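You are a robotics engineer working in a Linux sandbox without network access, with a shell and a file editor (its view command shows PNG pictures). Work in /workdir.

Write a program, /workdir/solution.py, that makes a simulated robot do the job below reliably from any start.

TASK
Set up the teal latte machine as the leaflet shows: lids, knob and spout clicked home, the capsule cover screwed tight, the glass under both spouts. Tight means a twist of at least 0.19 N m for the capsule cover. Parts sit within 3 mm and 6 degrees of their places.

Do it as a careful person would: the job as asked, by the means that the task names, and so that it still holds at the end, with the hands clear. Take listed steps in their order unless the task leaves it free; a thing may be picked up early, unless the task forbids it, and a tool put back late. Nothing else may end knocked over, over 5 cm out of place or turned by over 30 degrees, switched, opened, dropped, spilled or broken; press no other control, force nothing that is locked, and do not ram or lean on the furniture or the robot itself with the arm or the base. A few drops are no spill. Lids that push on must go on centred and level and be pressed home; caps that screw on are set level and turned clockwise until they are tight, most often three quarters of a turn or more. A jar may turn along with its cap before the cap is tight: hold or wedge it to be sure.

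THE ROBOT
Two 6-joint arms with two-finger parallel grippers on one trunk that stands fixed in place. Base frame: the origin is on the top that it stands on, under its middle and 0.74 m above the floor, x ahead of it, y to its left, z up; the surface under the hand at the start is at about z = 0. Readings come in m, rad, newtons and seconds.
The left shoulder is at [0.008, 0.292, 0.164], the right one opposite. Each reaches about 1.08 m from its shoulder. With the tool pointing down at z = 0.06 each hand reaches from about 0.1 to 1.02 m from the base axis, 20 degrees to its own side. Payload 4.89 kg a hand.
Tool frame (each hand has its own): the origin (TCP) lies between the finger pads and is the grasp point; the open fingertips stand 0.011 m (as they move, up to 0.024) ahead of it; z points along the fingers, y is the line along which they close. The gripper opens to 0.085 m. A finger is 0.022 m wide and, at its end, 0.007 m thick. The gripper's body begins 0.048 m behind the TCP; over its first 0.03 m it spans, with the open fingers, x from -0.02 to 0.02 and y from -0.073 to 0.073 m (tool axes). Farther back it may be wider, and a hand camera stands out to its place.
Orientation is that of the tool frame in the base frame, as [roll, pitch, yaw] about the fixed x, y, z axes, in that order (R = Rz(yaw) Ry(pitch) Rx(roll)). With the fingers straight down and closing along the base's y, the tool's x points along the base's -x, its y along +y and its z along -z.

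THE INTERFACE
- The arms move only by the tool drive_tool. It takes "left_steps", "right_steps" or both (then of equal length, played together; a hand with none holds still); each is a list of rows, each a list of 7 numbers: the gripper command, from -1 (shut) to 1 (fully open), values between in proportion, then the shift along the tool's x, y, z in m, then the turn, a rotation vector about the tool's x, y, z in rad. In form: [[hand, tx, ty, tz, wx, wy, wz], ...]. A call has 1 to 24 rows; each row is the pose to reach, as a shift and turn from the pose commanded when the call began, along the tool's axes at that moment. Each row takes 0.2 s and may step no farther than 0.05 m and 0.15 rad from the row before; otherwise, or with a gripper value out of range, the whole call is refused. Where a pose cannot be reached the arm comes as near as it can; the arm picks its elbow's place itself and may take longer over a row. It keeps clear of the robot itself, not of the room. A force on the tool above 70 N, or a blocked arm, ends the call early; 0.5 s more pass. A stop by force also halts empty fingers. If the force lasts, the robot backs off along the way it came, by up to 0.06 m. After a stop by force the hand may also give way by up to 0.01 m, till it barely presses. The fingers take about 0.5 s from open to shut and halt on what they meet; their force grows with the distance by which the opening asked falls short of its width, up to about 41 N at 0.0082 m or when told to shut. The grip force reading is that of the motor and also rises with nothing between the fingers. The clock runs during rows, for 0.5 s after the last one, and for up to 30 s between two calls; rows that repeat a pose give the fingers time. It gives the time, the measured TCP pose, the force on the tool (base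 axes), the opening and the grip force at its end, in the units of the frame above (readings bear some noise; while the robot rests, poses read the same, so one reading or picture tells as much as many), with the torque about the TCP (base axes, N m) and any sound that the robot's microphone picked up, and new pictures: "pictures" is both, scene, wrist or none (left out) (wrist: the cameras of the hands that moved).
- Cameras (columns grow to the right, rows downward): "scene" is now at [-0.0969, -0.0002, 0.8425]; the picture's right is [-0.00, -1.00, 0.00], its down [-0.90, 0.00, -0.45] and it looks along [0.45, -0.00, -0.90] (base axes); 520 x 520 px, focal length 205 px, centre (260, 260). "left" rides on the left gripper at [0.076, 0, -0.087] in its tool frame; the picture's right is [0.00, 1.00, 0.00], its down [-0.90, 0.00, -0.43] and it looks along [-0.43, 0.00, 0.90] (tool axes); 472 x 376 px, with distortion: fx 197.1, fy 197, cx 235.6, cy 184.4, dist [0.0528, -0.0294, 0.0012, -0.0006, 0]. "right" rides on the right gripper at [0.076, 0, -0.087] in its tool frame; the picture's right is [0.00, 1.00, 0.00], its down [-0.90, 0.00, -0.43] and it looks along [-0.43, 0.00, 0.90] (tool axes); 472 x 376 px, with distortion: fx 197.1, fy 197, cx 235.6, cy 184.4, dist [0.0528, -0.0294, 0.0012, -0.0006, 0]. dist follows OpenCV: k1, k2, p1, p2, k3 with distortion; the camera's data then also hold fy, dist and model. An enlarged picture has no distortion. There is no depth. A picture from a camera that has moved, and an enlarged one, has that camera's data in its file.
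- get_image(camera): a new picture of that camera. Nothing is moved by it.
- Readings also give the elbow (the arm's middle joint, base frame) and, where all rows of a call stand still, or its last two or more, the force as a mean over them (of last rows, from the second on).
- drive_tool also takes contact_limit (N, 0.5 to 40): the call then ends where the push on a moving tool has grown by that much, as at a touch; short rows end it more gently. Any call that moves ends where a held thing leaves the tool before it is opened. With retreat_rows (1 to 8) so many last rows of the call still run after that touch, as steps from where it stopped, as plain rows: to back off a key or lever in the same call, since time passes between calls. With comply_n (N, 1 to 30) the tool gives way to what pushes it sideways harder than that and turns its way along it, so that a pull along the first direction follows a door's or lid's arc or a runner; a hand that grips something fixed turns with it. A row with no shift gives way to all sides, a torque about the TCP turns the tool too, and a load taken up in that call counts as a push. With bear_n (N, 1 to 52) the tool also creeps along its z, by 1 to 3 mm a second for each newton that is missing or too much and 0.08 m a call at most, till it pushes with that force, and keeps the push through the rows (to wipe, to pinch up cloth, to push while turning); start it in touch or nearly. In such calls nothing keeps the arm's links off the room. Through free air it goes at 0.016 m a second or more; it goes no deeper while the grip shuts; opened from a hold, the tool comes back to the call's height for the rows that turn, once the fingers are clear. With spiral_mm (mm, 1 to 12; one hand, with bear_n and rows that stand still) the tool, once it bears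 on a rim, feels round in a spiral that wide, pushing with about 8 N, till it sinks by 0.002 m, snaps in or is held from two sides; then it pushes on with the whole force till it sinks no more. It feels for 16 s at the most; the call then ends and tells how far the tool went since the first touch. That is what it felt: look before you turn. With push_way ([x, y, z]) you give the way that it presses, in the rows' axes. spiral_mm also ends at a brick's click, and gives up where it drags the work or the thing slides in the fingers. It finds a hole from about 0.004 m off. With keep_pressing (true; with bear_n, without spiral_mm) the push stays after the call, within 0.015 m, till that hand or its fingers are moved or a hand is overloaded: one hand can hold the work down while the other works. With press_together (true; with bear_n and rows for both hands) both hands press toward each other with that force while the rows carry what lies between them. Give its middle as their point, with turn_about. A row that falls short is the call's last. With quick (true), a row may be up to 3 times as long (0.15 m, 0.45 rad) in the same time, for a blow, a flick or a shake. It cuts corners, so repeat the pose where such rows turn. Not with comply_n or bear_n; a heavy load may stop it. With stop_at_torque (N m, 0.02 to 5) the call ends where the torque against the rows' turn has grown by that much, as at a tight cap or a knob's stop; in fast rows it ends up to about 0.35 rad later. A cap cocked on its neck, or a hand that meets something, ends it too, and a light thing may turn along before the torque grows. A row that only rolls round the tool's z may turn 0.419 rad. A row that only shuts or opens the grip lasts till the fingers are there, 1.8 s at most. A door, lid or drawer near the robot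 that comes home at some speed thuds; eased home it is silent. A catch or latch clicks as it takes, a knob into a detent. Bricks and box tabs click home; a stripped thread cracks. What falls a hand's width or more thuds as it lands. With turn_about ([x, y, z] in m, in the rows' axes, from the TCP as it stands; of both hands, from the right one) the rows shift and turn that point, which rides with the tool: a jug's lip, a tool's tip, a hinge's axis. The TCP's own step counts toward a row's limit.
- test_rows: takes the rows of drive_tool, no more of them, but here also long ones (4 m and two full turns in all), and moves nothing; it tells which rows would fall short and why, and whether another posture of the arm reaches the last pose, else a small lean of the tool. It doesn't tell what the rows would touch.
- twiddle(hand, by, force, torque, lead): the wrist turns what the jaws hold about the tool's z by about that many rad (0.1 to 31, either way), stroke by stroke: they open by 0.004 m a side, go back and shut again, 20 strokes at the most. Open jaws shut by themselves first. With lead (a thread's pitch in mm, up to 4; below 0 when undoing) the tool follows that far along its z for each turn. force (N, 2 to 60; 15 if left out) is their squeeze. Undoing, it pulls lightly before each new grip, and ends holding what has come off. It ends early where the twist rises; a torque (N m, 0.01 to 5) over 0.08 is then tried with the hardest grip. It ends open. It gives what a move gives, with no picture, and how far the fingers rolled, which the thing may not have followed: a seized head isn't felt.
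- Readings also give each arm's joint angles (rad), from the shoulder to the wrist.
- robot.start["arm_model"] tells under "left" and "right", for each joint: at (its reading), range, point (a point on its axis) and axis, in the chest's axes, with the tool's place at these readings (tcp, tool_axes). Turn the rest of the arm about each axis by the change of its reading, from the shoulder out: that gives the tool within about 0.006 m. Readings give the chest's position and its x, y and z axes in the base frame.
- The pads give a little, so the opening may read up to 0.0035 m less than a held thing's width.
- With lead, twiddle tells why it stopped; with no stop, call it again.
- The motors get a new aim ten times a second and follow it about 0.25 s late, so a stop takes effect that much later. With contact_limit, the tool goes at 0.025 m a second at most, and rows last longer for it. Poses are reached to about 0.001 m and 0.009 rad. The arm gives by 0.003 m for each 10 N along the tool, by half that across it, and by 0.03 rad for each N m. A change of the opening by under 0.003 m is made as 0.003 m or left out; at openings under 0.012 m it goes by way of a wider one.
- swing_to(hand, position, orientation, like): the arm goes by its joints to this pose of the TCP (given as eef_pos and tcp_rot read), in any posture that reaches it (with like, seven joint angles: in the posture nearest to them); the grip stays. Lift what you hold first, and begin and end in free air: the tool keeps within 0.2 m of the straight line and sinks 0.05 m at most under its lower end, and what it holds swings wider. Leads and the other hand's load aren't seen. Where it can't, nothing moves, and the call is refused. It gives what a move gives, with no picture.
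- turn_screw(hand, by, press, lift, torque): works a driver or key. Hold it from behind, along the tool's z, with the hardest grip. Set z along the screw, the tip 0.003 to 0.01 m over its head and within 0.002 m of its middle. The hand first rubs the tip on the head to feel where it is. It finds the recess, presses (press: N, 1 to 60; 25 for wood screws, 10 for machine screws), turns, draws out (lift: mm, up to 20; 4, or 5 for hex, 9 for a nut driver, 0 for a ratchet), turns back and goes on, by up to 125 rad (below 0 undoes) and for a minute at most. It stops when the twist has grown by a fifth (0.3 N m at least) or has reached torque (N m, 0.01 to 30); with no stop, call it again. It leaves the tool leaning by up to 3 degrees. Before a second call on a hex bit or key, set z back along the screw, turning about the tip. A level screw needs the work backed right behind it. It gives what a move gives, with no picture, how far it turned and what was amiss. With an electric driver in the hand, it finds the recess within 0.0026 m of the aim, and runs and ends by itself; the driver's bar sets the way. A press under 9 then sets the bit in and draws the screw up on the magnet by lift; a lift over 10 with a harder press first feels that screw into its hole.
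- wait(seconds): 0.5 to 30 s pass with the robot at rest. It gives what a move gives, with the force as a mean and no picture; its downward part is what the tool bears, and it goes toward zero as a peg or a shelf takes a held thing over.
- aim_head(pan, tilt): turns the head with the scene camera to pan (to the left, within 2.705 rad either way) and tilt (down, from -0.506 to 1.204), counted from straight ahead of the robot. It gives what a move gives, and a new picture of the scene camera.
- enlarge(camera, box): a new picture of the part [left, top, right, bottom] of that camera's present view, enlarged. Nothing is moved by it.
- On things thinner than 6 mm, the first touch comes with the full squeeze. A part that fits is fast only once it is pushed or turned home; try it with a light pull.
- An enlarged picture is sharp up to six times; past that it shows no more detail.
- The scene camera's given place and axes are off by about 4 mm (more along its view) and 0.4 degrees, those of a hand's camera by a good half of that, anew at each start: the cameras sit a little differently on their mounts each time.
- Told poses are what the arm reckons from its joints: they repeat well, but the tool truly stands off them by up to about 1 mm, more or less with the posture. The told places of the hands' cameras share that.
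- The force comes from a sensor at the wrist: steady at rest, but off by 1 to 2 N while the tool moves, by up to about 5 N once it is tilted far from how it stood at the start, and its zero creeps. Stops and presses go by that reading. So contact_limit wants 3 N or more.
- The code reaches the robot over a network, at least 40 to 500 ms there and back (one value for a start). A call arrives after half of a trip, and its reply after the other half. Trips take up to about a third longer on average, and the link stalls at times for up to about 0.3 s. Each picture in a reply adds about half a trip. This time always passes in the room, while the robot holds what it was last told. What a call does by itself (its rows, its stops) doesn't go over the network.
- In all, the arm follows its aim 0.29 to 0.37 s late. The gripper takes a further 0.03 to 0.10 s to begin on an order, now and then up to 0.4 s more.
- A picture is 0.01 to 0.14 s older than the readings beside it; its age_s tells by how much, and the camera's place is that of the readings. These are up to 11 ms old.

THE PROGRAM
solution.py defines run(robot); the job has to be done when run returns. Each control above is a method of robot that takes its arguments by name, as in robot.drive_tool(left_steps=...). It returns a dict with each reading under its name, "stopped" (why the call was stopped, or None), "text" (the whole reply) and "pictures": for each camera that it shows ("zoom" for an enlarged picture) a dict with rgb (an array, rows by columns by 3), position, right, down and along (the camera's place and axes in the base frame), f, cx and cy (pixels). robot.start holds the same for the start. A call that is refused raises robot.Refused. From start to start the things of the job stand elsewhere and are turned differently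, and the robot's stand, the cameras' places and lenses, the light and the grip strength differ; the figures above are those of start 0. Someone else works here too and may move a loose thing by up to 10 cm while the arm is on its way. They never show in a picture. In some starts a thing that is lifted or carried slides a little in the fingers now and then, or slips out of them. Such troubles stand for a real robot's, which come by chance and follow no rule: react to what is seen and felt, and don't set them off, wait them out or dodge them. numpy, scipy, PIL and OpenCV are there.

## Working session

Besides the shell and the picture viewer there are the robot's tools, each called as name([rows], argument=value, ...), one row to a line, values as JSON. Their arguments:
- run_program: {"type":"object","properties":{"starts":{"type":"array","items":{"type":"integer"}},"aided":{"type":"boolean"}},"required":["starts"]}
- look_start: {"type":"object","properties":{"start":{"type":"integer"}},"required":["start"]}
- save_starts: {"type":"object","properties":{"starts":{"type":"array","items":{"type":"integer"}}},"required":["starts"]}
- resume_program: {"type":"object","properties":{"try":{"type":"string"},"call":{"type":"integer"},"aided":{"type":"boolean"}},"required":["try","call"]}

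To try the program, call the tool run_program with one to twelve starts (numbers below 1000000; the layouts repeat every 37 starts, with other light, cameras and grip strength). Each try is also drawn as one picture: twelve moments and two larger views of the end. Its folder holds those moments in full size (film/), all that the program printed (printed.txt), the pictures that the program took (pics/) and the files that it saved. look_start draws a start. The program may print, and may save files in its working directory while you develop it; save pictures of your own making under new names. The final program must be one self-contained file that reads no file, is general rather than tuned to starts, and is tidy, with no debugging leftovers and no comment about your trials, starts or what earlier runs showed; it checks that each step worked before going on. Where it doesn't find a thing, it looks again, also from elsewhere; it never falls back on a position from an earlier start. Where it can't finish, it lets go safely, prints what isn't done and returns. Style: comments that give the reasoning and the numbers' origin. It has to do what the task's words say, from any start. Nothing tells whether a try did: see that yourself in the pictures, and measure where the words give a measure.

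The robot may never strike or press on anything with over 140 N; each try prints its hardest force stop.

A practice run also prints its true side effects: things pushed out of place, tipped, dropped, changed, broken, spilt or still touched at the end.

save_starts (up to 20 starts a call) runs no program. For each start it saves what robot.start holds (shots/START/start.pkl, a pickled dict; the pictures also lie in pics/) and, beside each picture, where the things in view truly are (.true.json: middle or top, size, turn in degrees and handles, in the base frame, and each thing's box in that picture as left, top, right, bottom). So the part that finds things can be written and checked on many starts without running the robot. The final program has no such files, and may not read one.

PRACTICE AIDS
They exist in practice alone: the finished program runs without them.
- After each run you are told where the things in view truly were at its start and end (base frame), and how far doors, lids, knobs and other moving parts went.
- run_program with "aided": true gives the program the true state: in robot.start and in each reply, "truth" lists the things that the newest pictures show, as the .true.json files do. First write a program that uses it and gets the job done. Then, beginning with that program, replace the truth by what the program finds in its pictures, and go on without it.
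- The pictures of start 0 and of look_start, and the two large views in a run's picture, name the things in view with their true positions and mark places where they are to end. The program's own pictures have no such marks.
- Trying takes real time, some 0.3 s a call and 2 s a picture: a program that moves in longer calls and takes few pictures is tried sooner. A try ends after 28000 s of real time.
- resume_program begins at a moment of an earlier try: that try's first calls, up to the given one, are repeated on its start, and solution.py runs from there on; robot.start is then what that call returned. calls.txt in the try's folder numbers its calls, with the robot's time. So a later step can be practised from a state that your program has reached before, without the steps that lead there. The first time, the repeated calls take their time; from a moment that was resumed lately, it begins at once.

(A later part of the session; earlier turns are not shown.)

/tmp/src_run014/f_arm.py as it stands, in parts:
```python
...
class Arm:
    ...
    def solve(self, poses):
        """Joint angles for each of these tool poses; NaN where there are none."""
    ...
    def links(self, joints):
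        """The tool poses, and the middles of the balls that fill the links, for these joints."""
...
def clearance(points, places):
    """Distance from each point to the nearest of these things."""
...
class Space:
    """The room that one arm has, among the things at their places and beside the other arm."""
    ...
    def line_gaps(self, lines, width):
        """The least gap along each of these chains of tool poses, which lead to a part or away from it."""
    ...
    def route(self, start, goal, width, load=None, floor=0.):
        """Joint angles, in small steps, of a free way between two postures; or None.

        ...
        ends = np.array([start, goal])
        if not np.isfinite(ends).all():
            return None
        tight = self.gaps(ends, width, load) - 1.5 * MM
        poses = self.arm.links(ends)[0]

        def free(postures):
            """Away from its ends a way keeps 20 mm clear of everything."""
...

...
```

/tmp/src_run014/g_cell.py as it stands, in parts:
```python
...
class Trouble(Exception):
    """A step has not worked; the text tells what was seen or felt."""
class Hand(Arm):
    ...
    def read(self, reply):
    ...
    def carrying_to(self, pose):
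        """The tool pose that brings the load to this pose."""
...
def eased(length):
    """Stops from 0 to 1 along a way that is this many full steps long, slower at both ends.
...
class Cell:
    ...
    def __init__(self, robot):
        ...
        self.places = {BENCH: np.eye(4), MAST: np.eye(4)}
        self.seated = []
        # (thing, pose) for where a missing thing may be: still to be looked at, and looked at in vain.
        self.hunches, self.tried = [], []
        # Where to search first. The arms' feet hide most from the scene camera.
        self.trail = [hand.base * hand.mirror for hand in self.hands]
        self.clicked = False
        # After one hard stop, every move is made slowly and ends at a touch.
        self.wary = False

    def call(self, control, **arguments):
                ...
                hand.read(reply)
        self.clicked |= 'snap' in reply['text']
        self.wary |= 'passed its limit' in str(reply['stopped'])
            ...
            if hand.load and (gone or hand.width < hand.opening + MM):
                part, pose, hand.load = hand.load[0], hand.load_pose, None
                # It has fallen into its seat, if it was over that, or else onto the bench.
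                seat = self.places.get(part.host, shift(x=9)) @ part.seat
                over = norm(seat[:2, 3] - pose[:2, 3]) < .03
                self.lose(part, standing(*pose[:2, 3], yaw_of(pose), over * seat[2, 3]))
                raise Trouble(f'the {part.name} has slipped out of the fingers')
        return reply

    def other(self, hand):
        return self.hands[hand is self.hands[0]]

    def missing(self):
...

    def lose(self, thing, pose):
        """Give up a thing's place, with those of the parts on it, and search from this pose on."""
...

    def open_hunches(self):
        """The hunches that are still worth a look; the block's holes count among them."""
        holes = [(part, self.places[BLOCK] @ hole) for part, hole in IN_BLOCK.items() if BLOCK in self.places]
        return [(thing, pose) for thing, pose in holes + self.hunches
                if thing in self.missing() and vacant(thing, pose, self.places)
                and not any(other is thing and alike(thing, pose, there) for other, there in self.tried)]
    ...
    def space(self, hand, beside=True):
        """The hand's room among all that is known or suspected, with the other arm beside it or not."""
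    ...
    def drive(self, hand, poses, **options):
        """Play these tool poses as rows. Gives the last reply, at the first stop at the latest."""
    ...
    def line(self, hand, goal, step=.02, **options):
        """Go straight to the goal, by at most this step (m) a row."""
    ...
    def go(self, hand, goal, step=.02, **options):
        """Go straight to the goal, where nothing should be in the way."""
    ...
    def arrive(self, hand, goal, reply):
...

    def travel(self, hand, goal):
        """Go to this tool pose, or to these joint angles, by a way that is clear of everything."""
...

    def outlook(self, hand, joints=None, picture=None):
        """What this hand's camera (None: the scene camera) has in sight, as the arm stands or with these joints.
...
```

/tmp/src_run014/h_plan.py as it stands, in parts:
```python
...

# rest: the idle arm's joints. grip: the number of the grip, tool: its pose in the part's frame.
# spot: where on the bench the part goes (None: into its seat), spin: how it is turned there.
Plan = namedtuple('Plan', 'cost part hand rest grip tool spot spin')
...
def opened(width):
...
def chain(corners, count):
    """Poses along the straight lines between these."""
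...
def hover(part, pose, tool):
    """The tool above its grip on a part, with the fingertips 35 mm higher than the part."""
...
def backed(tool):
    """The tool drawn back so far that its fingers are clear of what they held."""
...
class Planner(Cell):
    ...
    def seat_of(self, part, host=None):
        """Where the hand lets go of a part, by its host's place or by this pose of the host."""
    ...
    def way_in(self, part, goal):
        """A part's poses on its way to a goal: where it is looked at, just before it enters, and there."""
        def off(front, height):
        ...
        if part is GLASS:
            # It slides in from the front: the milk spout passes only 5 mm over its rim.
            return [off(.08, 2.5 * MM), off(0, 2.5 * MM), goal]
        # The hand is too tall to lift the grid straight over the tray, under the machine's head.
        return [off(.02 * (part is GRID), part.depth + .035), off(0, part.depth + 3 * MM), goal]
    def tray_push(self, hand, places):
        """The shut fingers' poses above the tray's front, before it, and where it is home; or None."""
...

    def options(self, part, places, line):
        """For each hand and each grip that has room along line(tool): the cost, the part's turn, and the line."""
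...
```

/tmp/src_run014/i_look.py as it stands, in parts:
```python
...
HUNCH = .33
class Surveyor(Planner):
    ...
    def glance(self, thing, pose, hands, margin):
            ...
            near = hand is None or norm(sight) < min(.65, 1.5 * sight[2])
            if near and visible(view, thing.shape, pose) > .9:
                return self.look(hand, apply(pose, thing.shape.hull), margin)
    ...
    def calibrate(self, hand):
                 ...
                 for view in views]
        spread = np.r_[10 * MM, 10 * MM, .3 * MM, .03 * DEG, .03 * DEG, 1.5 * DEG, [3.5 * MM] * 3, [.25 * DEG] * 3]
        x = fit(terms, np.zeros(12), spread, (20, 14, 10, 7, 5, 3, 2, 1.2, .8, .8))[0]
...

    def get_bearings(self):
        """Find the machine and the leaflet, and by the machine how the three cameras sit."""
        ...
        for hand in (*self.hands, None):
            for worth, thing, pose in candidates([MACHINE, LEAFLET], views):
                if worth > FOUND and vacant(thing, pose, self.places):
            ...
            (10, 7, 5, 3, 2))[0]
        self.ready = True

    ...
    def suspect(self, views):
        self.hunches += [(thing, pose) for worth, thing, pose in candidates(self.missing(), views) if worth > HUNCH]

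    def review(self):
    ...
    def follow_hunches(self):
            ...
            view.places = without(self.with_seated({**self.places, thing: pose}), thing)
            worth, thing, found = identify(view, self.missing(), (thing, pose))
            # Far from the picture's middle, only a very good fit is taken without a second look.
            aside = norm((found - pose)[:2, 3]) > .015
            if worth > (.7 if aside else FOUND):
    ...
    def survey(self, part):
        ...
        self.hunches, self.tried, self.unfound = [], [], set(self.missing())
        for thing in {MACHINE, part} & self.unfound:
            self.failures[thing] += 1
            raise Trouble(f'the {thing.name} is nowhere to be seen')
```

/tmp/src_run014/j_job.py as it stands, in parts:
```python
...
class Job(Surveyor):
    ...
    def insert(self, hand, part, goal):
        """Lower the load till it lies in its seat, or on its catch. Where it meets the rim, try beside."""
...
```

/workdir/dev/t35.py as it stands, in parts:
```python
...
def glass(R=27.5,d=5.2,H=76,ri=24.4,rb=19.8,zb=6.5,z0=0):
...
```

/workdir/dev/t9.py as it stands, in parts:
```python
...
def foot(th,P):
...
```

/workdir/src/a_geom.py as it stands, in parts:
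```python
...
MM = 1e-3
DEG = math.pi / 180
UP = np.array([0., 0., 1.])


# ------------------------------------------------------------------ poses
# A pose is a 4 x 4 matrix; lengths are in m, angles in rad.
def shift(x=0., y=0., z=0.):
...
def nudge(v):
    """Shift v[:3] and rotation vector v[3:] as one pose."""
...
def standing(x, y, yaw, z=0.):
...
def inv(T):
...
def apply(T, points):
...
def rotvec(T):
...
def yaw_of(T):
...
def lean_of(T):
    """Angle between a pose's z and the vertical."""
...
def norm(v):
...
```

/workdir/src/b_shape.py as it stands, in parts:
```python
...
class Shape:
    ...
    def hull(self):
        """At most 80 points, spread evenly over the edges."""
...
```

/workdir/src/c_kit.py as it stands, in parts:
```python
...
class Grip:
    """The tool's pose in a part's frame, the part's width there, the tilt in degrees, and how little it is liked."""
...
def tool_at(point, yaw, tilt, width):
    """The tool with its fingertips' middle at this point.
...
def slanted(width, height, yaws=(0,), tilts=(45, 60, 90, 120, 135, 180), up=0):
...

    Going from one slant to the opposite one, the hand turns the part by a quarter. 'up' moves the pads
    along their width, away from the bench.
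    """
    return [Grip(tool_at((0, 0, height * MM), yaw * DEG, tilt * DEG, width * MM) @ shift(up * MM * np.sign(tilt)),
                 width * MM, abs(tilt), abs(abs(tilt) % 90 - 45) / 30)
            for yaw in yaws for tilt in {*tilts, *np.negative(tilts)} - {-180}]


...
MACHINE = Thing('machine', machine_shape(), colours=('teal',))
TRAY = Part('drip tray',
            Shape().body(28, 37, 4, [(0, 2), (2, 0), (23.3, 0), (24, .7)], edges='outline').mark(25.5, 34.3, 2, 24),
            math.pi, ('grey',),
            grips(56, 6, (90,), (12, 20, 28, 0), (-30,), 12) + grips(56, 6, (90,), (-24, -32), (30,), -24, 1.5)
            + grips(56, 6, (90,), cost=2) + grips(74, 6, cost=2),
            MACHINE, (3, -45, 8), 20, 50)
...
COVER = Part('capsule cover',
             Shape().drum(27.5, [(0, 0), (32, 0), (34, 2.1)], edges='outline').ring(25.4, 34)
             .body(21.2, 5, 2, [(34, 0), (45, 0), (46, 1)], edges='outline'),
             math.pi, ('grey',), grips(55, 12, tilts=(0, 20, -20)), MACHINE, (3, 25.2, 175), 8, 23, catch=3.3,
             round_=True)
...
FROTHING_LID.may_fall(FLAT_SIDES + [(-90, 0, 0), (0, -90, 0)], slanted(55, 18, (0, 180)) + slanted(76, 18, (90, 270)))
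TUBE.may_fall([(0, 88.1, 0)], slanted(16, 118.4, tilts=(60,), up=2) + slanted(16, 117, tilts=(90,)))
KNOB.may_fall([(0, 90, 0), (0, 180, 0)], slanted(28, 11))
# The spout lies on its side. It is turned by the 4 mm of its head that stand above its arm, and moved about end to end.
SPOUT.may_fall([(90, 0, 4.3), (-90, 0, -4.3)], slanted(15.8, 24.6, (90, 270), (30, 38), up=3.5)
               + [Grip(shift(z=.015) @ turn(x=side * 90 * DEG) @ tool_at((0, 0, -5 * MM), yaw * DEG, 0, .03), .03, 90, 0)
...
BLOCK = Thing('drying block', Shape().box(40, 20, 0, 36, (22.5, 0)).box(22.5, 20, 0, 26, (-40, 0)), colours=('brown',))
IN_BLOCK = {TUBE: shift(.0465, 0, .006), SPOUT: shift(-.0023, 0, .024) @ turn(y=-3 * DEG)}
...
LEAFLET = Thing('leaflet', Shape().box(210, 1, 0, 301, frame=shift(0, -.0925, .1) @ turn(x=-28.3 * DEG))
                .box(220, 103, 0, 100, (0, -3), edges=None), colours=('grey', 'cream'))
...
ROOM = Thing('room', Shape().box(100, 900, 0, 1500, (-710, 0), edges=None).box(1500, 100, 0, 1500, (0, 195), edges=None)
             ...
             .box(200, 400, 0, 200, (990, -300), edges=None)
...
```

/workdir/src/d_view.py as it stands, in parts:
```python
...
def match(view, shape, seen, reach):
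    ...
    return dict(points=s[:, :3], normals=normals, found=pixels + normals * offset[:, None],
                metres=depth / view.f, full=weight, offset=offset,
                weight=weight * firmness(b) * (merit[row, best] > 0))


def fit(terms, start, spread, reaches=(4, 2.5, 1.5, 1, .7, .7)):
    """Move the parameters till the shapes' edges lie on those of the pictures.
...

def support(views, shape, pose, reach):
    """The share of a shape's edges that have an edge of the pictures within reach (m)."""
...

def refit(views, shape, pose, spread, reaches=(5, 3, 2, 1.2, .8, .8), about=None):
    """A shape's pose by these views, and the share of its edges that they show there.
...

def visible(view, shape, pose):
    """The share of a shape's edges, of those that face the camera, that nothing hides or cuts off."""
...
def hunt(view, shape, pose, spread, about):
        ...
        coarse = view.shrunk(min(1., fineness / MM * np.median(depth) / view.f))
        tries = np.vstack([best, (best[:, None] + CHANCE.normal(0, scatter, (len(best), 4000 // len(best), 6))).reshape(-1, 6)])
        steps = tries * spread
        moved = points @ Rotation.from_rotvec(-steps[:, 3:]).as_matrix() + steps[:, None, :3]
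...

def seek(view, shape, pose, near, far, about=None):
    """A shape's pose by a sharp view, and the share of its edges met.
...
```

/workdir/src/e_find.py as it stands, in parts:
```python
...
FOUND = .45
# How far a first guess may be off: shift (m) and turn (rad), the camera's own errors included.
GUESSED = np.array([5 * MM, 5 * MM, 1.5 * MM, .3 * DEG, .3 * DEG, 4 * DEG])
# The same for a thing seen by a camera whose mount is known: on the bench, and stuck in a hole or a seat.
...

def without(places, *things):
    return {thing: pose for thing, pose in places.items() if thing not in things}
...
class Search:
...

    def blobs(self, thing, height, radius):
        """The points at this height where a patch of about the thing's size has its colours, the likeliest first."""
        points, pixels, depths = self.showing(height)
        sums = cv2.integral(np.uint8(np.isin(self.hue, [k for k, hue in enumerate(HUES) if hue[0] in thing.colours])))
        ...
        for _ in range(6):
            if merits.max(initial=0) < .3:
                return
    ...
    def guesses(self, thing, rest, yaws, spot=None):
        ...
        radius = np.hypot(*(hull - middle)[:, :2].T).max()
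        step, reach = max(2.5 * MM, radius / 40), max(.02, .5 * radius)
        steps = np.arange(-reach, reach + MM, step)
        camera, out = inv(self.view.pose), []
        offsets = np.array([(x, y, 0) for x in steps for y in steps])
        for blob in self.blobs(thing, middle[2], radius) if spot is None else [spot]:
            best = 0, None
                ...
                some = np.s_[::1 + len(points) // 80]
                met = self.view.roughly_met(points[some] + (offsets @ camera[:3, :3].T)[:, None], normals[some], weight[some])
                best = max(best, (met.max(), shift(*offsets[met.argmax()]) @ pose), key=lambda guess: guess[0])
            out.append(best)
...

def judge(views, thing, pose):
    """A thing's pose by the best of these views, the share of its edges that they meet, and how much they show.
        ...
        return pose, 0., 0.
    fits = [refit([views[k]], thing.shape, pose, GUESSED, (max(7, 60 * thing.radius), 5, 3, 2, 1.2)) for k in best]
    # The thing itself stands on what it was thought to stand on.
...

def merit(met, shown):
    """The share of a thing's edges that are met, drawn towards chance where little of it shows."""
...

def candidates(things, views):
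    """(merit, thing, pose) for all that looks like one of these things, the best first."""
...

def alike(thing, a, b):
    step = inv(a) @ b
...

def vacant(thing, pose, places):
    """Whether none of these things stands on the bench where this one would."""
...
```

```bash
cd /workdir && cat > tools/ed.py <<'EOF'
def sub(path, old, new):
    s=open(path).read()
    assert s.count(old)==1, (path, old[:80], s.count(old))
    open(path,'w').write(s.replace(old,new))
def span(path, start, end, new):
    s=open(path).read()
    assert s.count(start)==1, (path, start, s.count(start))
    a=s.index(start); b=s.index(end,a+len(start)) if end else len(s)
    open(path,'w').write(s[:a]+new+s[b:])
EOF
python3 - <<'EOF'
import sys; sys.path.insert(0,'tools')
from ed import *
sub('src/c_kit.py','''    Going from one slant to the opposite one, the hand turns the part by a quarter. 'up' moves the pads
    along their width, away from the bench.
    """
    return [Grip(tool_at((0, 0, height * MM), yaw * DEG, tilt * DEG, width * MM) @ shift(up * MM * np.sign(tilt)),
                 width * MM, abs(tilt), abs(abs(tilt) % 90 - 45) / 30)
''','''    Going from one slant to the opposite one, the hand turns the part by a quarter. 'up' moves the pads
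    along their width, away from the bench. Pads that stand square reach 4 mm past the axis.
    """
    return [Grip(tool_at((0, 0, height * MM), yaw * DEG, tilt * DEG, width * MM)
                 @ shift(up * MM * np.sign(tilt), 0, 4 * MM * (tilt % 90 == 0)),
                 width * MM, abs(tilt), abs(abs(tilt) % 90 - 45) / 30)
''')
sub('src/c_kit.py',"tilts=(60,), up=2)","tilts=(60,), up=-2)")
sub('src/c_kit.py',"(30, 38), up=3.5)","(30, 38), up=4)")

# ---------------- finding
F='src/e_find.py'
span(F,"# How far a first guess may be off","def without",'''# How far a first guess may be off: shift (m) and turn (rad) in level axes, the camera's own errors included.
GUESSED = np.array([5 * MM, 5 * MM, 1.5 * MM, .3 * DEG, .3 * DEG, 4 * DEG])
# The same, as a rule and at the worst, by a camera whose mount is known: on the bench, and stuck in a hole or a seat.
ON_BENCH = np.array([[4, 4, .7, .15, .15, 3], [6, 6, .3, 0, 0, 5]]) * MM_DEG
STUCK = np.array([[3, 3, .7, 1.5, 1.5, 3], [3, 3, .7, 2.5, 2.5, 5]]) * MM_DEG


''')
sub(F,"GUESSED = np.array([5 * MM, 5 * MM, 1.5 * MM, .3 * DEG, .3 * DEG, 4 * DEG])","GUESSED = np.array([5, 5, 1.5, .3, .3, 4]) * MM_DEG")
sub('src/a_geom.py',"UP = np.array([0., 0., 1.])\n","UP = np.array([0., 0., 1.])\n# Turns a shift in mm and a rotation vector in degrees into m and rad.\nMM_DEG = np.repeat([MM, DEG], 3)\n")
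sub(F,'''    def blobs(self, thing, height, radius):
        """The points at this height where a patch of about the thing's size has its colours, the likeliest first."""
''','''    def blobs(self, thing, height, radius, fill):
        """The points at this height where a patch of about the thing's size has its colours, the likeliest first.

        A thin thing fills only so much of the patch.
        """
''')
sub(F,"if merits.max(initial=0) < .3:","if merits.max(initial=0) < .3 * fill:")
sub(F,'''        step, reach = max(2.5 * MM, radius / 40), max(.02, .5 * radius)
''','''        fill = min(1., .8 * cv2.contourArea(cv2.convexHull(np.float32(hull[:, :2] / radius))))
        step, reach = max(2.5 * MM, radius / 40), max(.02, .5 * radius)
''')
sub(F,"self.blobs(thing, middle[2], radius) if","self.blobs(thing, middle[2], radius, fill) if")
sub(F,'''                met = self.view.roughly_met(points[some] + (offsets @ camera[:3, :3].T)[:, None], normals[some], weight[some])
''','''                met = self.view.roughly_met(points[some] + offsets[:, None] @ camera[:3, :3].T, normals[some], weight[some])
''')
sub(F,'''def judge(views, thing, pose):''','''def middle_of(thing, pose):
    """A level frame in the middle of a thing."""
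    return shift(*apply(pose, thing.shape.hull).mean(0))


def kept_level(thing, pose, found):
    """The pose, slid and turned over what it stands on as far as it was found to be."""
    before, after = middle_of(thing, pose), middle_of(thing, found)
    return standing(*after[:2, 3], yaw_of(found @ inv(pose)), before[2, 3]) @ inv(before) @ pose


def judge(views, thing, pose):''')
span(F,"    fits = [refit([views[k]], thing.shape, pose, GUESSED","def merit(",'''    reaches = max(7, 60 * thing.radius), 5, 3, 2, 1.2
    fits = [refit(views[k], thing.shape, pose, GUESSED, reaches, middle_of(thing, pose)) for k in best]
    met = np.average([met for _, met in fits], weights=weights[best])
    return kept_level(thing, pose, fits[0][0]), met, weights[best].sum()


''')
span(F,"def candidates(things, views):","def alike(",'''def candidates(rests, views):
    """(merit, thing, pose) for all that looks like a thing in one of its rests, the best first."""
    guesses, judged = [], []
    for search in map(Search, views):
        for thing, rest, yaws in rests:
            guesses += [(rough, thing, pose) for rough, pose in search.guesses(thing, rest, yaws)[:3] if rough > .3]
    for _, thing, pose in sorted(guesses, key=lambda guess: -guess[0]):
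        if not any(other is thing and alike(thing, pose, found) for _, other, found in judged):
            found, met, shown = judge(views, thing, pose)
            judged.append((merit(met, shown), thing, found))
    return sorted(judged, key=lambda candidate: -candidate[0])


def locate(view, thing, pose):
    """A thing's pose by a sharp view, from a guess up to 12 mm off, and the share of its edges met."""
    if not on_bench(thing, pose):
        return seek(view, thing.shape, pose, STUCK, middle_of(thing, pose))
    found, met = seek(view, thing.shape, pose, ON_BENCH, middle_of(thing, pose))
    return kept_level(thing, pose, found), met


def identify(view, rests, hunch):
    """(merit, thing, pose) for the thing, in one of its rests, that best explains a sharp view of a hunch's place."""
    search, spot = Search(view), middle_of(*hunch)[:3, 3]
    guesses = sorted(((rough, thing, pose) for thing, rest, yaws in rests
                      for rough, pose in search.guesses(thing, rest, yaws, spot)), key=lambda guess: -guess[0])
    rivals = []
    for thing, pose in [hunch] + [guess[1:] for guess in guesses[:5]]:
        pose, met = locate(view, thing, pose)
        if vacant(thing, pose, view.places):
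            rivals.append((merit(met, visible(view, thing.shape, pose) ** 2), thing, pose))
    return max(rivals, key=lambda rival: rival[0], default=(0, *hunch))


''')
sub(F,'''def vacant(thing''','''def fallen(pose):
    return lean_of(pose) > 45 * DEG


def vacant(thing''')
V='src/d_view.py'
span(V,"def refit(","def visible(",'''def refit(view, shape, pose, spread, reaches=(5, 3, 2, 1.2, .8, .8), about=None):
    """A shape's pose by this view, and the share of its edges that it shows there.

    The spread counts in the shape's own frame, or in the frame 'about'.
    """
    about = pose if about is None else about
    seen, rest = inv(view.pose) @ about, inv(about) @ pose
    x, met = fit([(view, shape, lambda x: seen @ nudge(x) @ rest)], spread, reaches)
    return about @ nudge(x) @ rest, met


''')
span(V,"def support(","def refit(","")
span(V,"def fit(terms","def refit(",'''def fit(terms, spread, reaches):
    """Move the parameters from zero till the shapes' edges lie on those of the pictures.

    terms: (view, shape, function from the parameters to the shape's pose in the camera's frame).
    spread: how large each parameter is expected to be. reaches: the shrinking search width, in mm.
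    Gives the parameters and the share of the edges that were met.
    """
    x = np.zeros(len(spread))
    for reach in reaches:
        pairs = [(view, seen, match(view, shape, seen(x), reach * MM)) for view, shape, seen in terms]
        pairs = [pair for pair in pairs if pair[2]]
        if not pairs:
            return x, 0.

        def gaps(x):
            return np.concatenate([((view.pixels(apply(seen(x), m['points'])) - m['found'])
                                    * m['normals']).sum(1) * m['metres'] for view, seen, m in pairs])

        weight, full, metres = (np.concatenate([m[key] for _, _, m in pairs])
                                for key in ('weight', 'full', 'metres'))
        gap = gaps(x)
        slope = np.array([(gaps(x + step) - gap) / 1e-3 for step in np.diag(spread * 1e-3)]).T
        # Neighbouring samples err together, hence the generous 0.6 mm for each.
        noise = np.maximum(.6 * MM, metres)
        here, change = x / spread, np.zeros(len(x))
        for _ in range(6):
            width = np.maximum(reach * .3 * MM, .6 * metres)
            w = weight / (1 + ((gap + slope @ change) / width) ** 2) ** 2 / noise ** 2
            normal = slope.T @ (slope * w[:, None]) + np.eye(len(x))
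            change = -np.linalg.solve(normal, slope.T @ (w * gap) + here)
        x = x + change * spread
    met = np.exp(-(gaps(x) / np.maximum(.7 * MM, 1.3 * metres)) ** 2)
    return x, float((weight * met).sum() / full.sum())


''')
sub(V,"metres=depth / view.f, full=weight, offset=offset,\n                weight=","metres=depth / view.f, full=weight, weight=")
span(V,"def seek(",None,'''def seek(view, shape, pose, spreads, about):
    """A shape's pose by a sharp view, and the share of its edges met.

    It is expected within the first spread of this pose, but may lie anywhere within the second. A plain fit
    would then settle on a neighbouring edge, such as the grid's next slot or a shadow's rim.
    """
    def shown(there):
        return view.edges(shape, inv(view.pose) @ there)[4].sum() + 1

    def worth(found, met):
        """Nothing is gained by hiding edges, and of two fits that are alike the nearer is the likelier."""
        stray = np.linalg.norm(apply(found, shape.hull) - apply(pose, shape.hull), axis=1).mean()
        return UNSEEN + (met - UNSEEN) * min(1., shown(found) / shown(pose)) - 5 * stray

    near, far = spreads
    plain = refit(view, shape, pose, near, (2.5, 1.5, 1, .8, .8), about)
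    rivals = [refit(view, shape, there @ inv(about) @ pose, np.maximum(near, far / 3), (1.5, 1, .8, .8), there)
              for there in (about @ nudge(x) for x in hunt(view, shape, pose, far, about))]
    return max([plain] + rivals, key=lambda result: worth(*result) + .04 * (result is plain))
''')
sub(V,'''        tries = np.vstack([best, (best[:, None] + CHANCE.normal(0, scatter, (len(best), 4000 // len(best), 6))).reshape(-1, 6)])
''','''        tries = np.vstack([best, *(best[:, None] + CHANCE.normal(0, scatter, (len(best), 4000 // len(best), 6)))])
''')
EOF
grep -n "support(\|refit(\|fit(" src/*.py | grep -v "^src/d_view"
```

```text
src/e_find.py:140:    fits = [refit(views[k], thing.shape, pose, GUESSED, reaches, middle_of(thing, pose)) for k in best]
src/i_look.py:90:        x = fit(terms, np.zeros(12), spread, (20, 14, 10, 7, 5, 3, 2, 1.2, .8, .8))[0]
src/i_look.py:93:        if len(views) < 2 or min(support([view], MACHINE.shape, self.places[MACHINE], 1.2 * MM) for view in views) < .35:
src/i_look.py:119:        mount, met, _ = fit([(view, MACHINE.shape, lambda x: inv(view.told @ nudge(x)) @ machine)], np.zeros(6),
src/i_look.py:124:        self.places[ROOM] = self.places[LEAFLET] = refit(
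src/j_job.py:39:        slid.sort(key=lambda guess: -support([view], part.shape, guess, 1.5 * MM))
src/j_job.py:45:        fits = [refit([view], part.shape, guess, spread, (2.5, 1.5, 1, .8, .8), pads)
src/j_job.py:64:        found, met = refit([view], part.host.shape, host, IN_SEAT)
src/j_job.py:68:        close, met = refit([view], part.socket, found, AT_MOUTH, (1.2, .8, .8))
src/j_job.py:218:            found, met = max((refit([view], part.shape, goal @ spin, LET_GO) for spin in spins), key=lambda fit: fit[1])
```

```bash
cd /workdir && python3 - <<'EOF'
import sys; sys.path.insert(0,'tools')
from ed import *
# ---------------- arm
A='src/f_arm.py'
sub(A,'''        if not np.isfinite(ends).all():
            return None
        tight = self.gaps(ends, width, load) - 1.5 * MM
''','''        tight = self.gaps(ends, width, load) - 1.5 * MM
        if not np.isfinite(ends).all() or tight[1] < -1.5 * MM:
            return None
''')
# ---------------- cell
C='src/g_cell.py'
sub(C,'''        self.seated = []
''','''        self.seated = []
        # The parts that have fallen at some time, and so may lie in any attitude.
        self.dropped = set()
''')
sub(C,'''        self.clicked = False
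''','''        # Whether the part in work has clicked home or has been screwed tight.
        self.fast = False
''')
sub(C,"self.clicked |= 'snap'","self.fast |= 'snap' in reply['text']#")
sub(C,"# in reply['text']","")
span(C,"                part, pose, hand.load = hand.load[0]","    def other(self",'''                part, pose, hand.load = hand.load[0], hand.load_pose, None
                # It has fallen into its seat, if it was over that, or else onto the bench.
                seat = self.places[part.host] @ part.seat if part.host in self.places else np.eye(4)
                over = norm(seat[:2, 3] - pose[:2, 3]) < .03
                self.dropped.add(part)
                self.lose(part, standing(*pose[:2, 3], yaw_of(pose), over * seat[2, 3]))
                raise Trouble(f'the {part.name} has slipped out of the fingers')
        return reply

''')
sub(C,'''    def lose(self, thing, pose):''','''    def attitudes(self, things):
        """(thing, rest, span of headings) for each way in which these things may stand or lie."""
        return [(thing, *rest) for thing in things for rest in thing.rests + thing.falls * (thing in self.dropped)]

    def lose(self, thing, pose):''')
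sub(C,'''        holes = [(part, self.places[BLOCK] @ hole) for part, hole in IN_BLOCK.items() if BLOCK in self.places]
''','''        holes = [(part, self.places[BLOCK] @ hole) for part, hole in IN_BLOCK.items()
                 if BLOCK in self.places and part not in self.dropped]
''')
span(C,"    def travel(self, hand, goal):","    def outlook(",'''    def travel(self, hand, goal, feeling=0.):
        """Go to this tool pose, or to these joint angles, by a way that is clear of everything.

        Within the distance 'feeling' of the goal the hand goes slowly and stops at a touch.
        """
        joints = goal if goal.ndim == 1 else hand.solve(goal)[0]
        if np.abs(joints - hand.joints).max() < .01:
            return
        way = self.route(hand, joints)
        if way is None:
            raise Trouble(f'no free way for the {hand.side} hand')
        points = hand.links(way)[0][:, :3, 3]
        near = np.argmax(np.linalg.norm(points - points[-1], axis=1) < feeling) if feeling else len(way)
        for stretch, guard in ((way[:near + 1], self.guard()), (way[near:], dict(contact_limit=8))):
            if len(stretch) > 1:
                self.follow(hand, stretch, guard)

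    def follow(self, hand, way, guard):
        poses = hand.links(way)[0]
        # Rows may step 0.05 m and 0.15 rad; a load is carried more gently.
        lengths = [max(norm(b[:3, 3] - a[:3, 3]) / (.03 if hand.load else .04), norm(rotvec(inv(a) @ b)) / .125)
                   for a, b in zip(poses, poses[1:])]
        along = np.r_[0, np.cumsum(lengths)]
        stops = eased(along[-1]) * along[-1]
        rows = hand.links(np.transpose([np.interp(stops, along, q) for q in way.T]))[0]
        self.arrive(hand, poses[-1], self.drive(hand, rows, **guard))

''')
# ---------------- planner
P='src/h_plan.py'
sub(P,"# rest: the idle arm's joints. grip: the number of the grip, tool: its pose in the part's frame.","# rest: the idle arm's joints. tool: the pose, in the part's frame, of the grip as it is turned for taking.")
sub(P,'''            # It slides in from the front: the milk spout passes only 5 mm over its rim.
            return [off(.08, 2.5 * MM), off(0, 2.5 * MM), goal]
''','''            # It slides in from the front, sinking as it goes: the milk spout passes only 5 mm over its rim.
            return [off(.08, 4.5 * MM), off(0, 2 * MM), goal]
''')
span(P,"    def options(self",None,'''    def options(self, part, pose, grips, places, line):
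        """For each hand and each grip that has room along line(tool): the cost, the part's turn, and the line.

        'pose' is where the part is when it is taken or let go.
        """
        spaces = {hand: Space(hand, without(places, part), self.other(hand), None) for hand in self.hands}
        out = {}
        for grip in grips:
            # The fingers come from above, and they close level on a part that lies.
            rises = [(pose @ spin @ grip.tool)[2] for spin in part.turns]
            spins = [spin for spin, rise in zip(part.turns, rises)
                     if rise[2] < -.3 and (abs(rise[1]) < .1 or not fallen(pose))]
            lines = [line(spin @ grip.tool) for spin in spins]
            for hand in self.hands if lines else ():
                gaps = spaces[hand].line_gaps(lines, opened(grip.width))
                pan, _, elbow, _, _, roll = hand.solve([poses[-1] for poses in lines]).T
                strain = .15 * np.abs(roll) + 3 * np.maximum(np.abs(elbow - 1.7) - .7, 0) + 1.5 * np.maximum(pan - .8, 0)
                costs = np.where(gaps > 2.5 * MM, .02 / np.maximum(gaps, 1e-4) + strain, np.inf)
                best = costs.argmin()
                if np.isfinite(costs[best]):
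                    out[hand, grip] = costs[best], spins[best], lines[best]
        return out

    def takes(self, part, places):
        pose = places[part]
        return self.options(part, pose, part.fallen_grips if fallen(pose) else part.grips, places,
                            lambda tool: chain([hover(part, pose, tool), pose @ tool], 3))

    def puts(self, part, goal, places, takes):
        """The options for bringing a part to a goal, among these pairs of a hand and a grip."""
        way = chain(self.way_in(part, goal), 3)
        hulls = np.array([apply(pose, part.shape.hull) for pose in way])
        if clearance(hulls, self.loose(without(places, part))).min() < 4 * MM:
            return {}
        if not on_bench(part, goal):
            # The cover is turned about the tool's axis, and a push across that axis bends the wrist.
            steepest = 0 if part is COVER else 15 if part.catch and part not in IN_BLOCK else 90
            hands = [hand for hand in self.hands if part is not TRAY or self.tray_push(hand, places)]
            takes = [(hand, grip) for hand, grip in takes if hand in hands and grip.tilt <= steepest]
        out = self.options(part, goal, dict.fromkeys(grip for _, grip in takes), places,
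                           lambda tool: [pose @ tool for pose in way] + [backed(goal @ tool)])
        return {pair: out[pair] for pair in takes if pair in out}

    def plan(self, part, spot=None, taken=None):
        """The best way to bring a part to this spot, or else to its seat; or None.

        It is taken from its place, unless it has been taken by an earlier plan.
        """
        goal = self.seat_of(part) if spot is None else spot
        takes = ({(taken.hand, taken.grip): (0, taken.tool @ inv(taken.grip.tool), [taken.hand.pose])} if taken
                 else self.takes(part, self.places))
        plans, beside = [], {}
        for (hand, grip), put in self.puts(part, goal, self.places, takes).items():
            if hand not in beside:
                beside[hand] = [(rest, Space(hand, {}, self.other(hand), rest)) for rest in self.rests(self.other(hand))]
            take = takes[hand, grip]
            cost = take[0] + put[0] + grip.cost + self.failures[hand, grip] ** 2 + self.failures[hand, part]
            joints = hand.solve(take[2] + put[2])
            clear = ((order, rest) for order, (rest, space) in enumerate(beside[hand])
                     if space.gaps(joints, .085).min() > 5 * MM)
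            plans += [Plan(cost + .3 * order, part, hand, rest, grip, take[1] @ grip.tool, spot, put[1] @ inv(take[1]))
                      for order, rest in itertools.islice(clear, 2)]
        for plan in sorted(plans, key=lambda plan: plan.cost)[:8]:
            hand = plan.hand
            above, entry = hand.solve([takes[hand, plan.grip][2][0], self.way_in(part, goal @ plan.spin)[0] @ plan.tool])
            there, back = (Space(hand, places, self.other(hand), plan.rest)
                           for places in (self.places, without(self.places, part)))
            if ((taken or there.route(hand.joints, above, .085) is not None)
                    and back.route(above, entry, plan.grip.width, (part, inv(plan.tool))) is not None):
                return plan
        return None

    def spots(self, part, here, rest):
        """Poses in which a part may wait on the bench in this rest, the roomiest and those nearest to 'here' first."""
        radius = np.hypot(*apply(rest, part.shape.hull)[:, :2].T).max()
        points = np.array([(x, y, .01) for x in np.arange(.1, .53, .02) for y in np.arange(-.44, .47, .02)])
        room = clearance(points, without(self.places, part, BENCH)) - radius
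        for hand in self.hands:
            # The shoulder sweeps 0.22 m round the arm's foot.
            room = np.minimum(room, np.hypot(*(points - hand.base * hand.mirror)[:, :2].T) - .2 - radius / 2)
        # The lane in front of the bay stays free for the tray, the grid and the glass.
        machine = self.places.get(MACHINE, np.eye(4))
        u, v = apply(inv(machine), points)[:, :2].T
        room = np.minimum(room, np.maximum(np.abs(u) - .06, -v - .17) - radius)
        away = np.hypot(*(points - here[:3, 3])[:, :2].T)
        merit = np.minimum(room, .07) - .04 * away
        yaws = (0, 90, 45, -45, 180, -90, 135, -135)[:8 if fallen(rest) else 4 if len(part.turns) < 3 else 1]
        for _ in range(5):
            best = points[merit.argmax()]
            if room[merit.argmax()] < .015:
                return
            for yaw in yaws:
                yield standing(*best[:2], yaw_of(machine) + yaw * DEG) @ rest
            merit[np.hypot(*(points - best)[:, :2].T) < .07] = -1

    def aside(self, part, helps, rest=np.eye(4)):
        """A plan that sets a loose part down on a free spot where it helps; or None."""
        takes = self.takes(part, self.places)
        for spot in self.spots(part, self.places[part], rest) if takes else ():
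            plan = self.puts(part, spot, self.places, takes) and helps({**self.places, part: spot}) and self.plan(part, spot)
            if plan:
                return plan
        return None

    def parking(self, hand):
        """A pose on the bench at which this hand can set down what it holds; or None."""
        part, held = hand.load[0], (hand, Grip(inv(hand.load[1]), hand.width, 0, 0))
        for rest in [np.eye(4)] + [rest for rest, _ in part.falls]:
            for spot in self.spots(part, hand.load_pose, rest):
                for _, spin, _ in self.puts(part, spot, self.places, [held]).values():
                    if self.route(hand, hand.solve(hand.carrying_to(self.way_in(part, spot @ spin)[0]))[0]) is not None:
                        return spot @ spin
        return None

    def reaches(self, part, goal, places):
        """Whether one grip serves both to take a part and to bring it to a goal."""
        return bool(self.puts(part, goal, places, self.takes(part, places)))

    def righting(self, part):
        """A plan that turns a fallen part towards its feet, or lays it where that can be done; or None."""
        lean = lean_of(self.places[part])
        rests = sorted((rest for rest, _ in part.rests[:1] + part.falls), key=lean_of)
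        higher = [rest for rest in rests if lean_of(rest) < lean - .1]

        def onward(places):
            goals = [standing(*places[part][:2, 3], yaw * 90 * DEG) @ rest for rest in higher for yaw in range(4)]
            return any(self.reaches(part, goal, places) for goal in goals or [self.seat_of(part)])

        for rest in rests:
            plan = lean_of(rest) < lean + .1 and self.aside(part, bool if lean_of(rest) < lean - .1 else onward, rest)
            if plan:
                return plan
        return None

    def detour(self, part):
        """A plan for a move to a free spot that brings this part nearer to its seat; or None.

        The part itself may wait there, turned for a better grip, or what stands in its way.
        """
        goal = self.seat_of(part)

        def direct(places):
            return self.reaches(part, goal, places)

        def by_a_spot(places):
            return bool(self.takes(part, places)
                        and self.puts(part, goal, places, list(itertools.product(self.hands, part.grips))))

        if fallen(self.places[part]):
            plan = self.righting(part)
        else:
            plan = part not in IN_BLOCK and by_a_spot(self.places) and self.aside(part, direct)
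        if plan:
            return plan
        # What is in the way shows when the loose parts are put back, the farthest first, on a bare bench.
        loose = self.loose(without(self.places, part))
        places, blocking = without(self.places, *loose), []
        works = direct if direct(places) else by_a_spot
        ends = np.array([self.places[part][:2, 3], goal[:2, 3]])
        nearest = sorted(loose, key=lambda other: np.hypot(*(ends - loose[other][:2, 3]).T).min())
        for other in nearest[::-1] if works(places) else ():
            if works({**places, other: loose[other]}):
                places[other] = loose[other]
            else:
                blocking.insert(0, other)
        # If those are hemmed in themselves, their neighbours go first.
        for other in blocking + [other for other in nearest[:4] if blocking and other not in blocking]:
            plan = self.aside(other, lambda after: works({**places, other: after[other]}))
            if plan:
                return plan
        return None
''')
# ---------------- surveyor
S='src/i_look.py'
sub(S,"            if near and visible(view, thing.shape, pose) > .9:","            if near and visible(view, thing.shape, pose) > (.6 if thing is MACHINE else .9):")
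span(S,"        spread = np.r_[10 * MM","    def get_bearings",'''        spread = np.r_[(10, 10, .3, .03, .03, 1.5) * MM_DEG, (3.5, 3.5, 3.5, .25, .25, .25) * MM_DEG]
        x, met = fit(terms, spread, (20, 14, 10, 7, 5, 3, 2, 1.2, .8, .8))
        if len(views) < 2 or met < .35:
            raise Trouble(f'the {hand.side} camera does not show the machine where it was found')
        hand.camera.mount[:] = x[6:]
        self.places[MACHINE] = machine @ nudge(x[:6])

''')
sub(S,"candidates([MACHINE, LEAFLET], views)","candidates(self.attitudes([MACHINE, LEAFLET]), views)")
span(S,"        mount, met, _ = fit(","        self.ready = True",'''        mount, met = fit([(view, MACHINE.shape, lambda x: inv(view.told @ nudge(x)) @ machine)],
                         (4, 4, 6, .4, .4, .4) * MM_DEG, (20, 14, 8, 5, 3, 2, 1.2, 1))
        if met < .4:
            raise Trouble('the scene camera does not show the machine where the hands saw it')
        self.scene.mount[:] = mount
        self.places[ROOM] = self.places[LEAFLET] = refit(
            view, LEAFLET.shape, self.places[LEAFLET], (6, 6, .5, .05, .05, .5) * MM_DEG, (10, 7, 5, 3, 2))[0]
''')
sub(S,'''        self.hunches += [(thing, pose) for worth, thing, pose in candidates(self.missing(), views) if worth > HUNCH]
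''','''        self.hunches += [(thing, pose) for worth, thing, pose in candidates(self.attitudes(self.missing()), views)
                         if worth > HUNCH]
''')
sub(S,"identify(view, self.missing(), (thing, pose))","identify(view, self.attitudes(self.missing()), (thing, pose))")
sub(S,"aside = norm((found - pose)[:2, 3]) > .015","aside = norm((middle_of(thing, found) - middle_of(*hunches[0]))[:2, 3]) > .015")
sub(S,'''        for thing in {MACHINE, part} & self.unfound:
            self.failures[thing] += 1
''','''        for thing in {MACHINE, part} & self.unfound:
            # Next time it is also looked for lying down.
            self.dropped.add(thing)
            self.failures[thing] += 1
''')
EOF
grep -n "snap" src/g_cell.py
```

```text
86:        self.fast |= 'snap' in reply['text']
```

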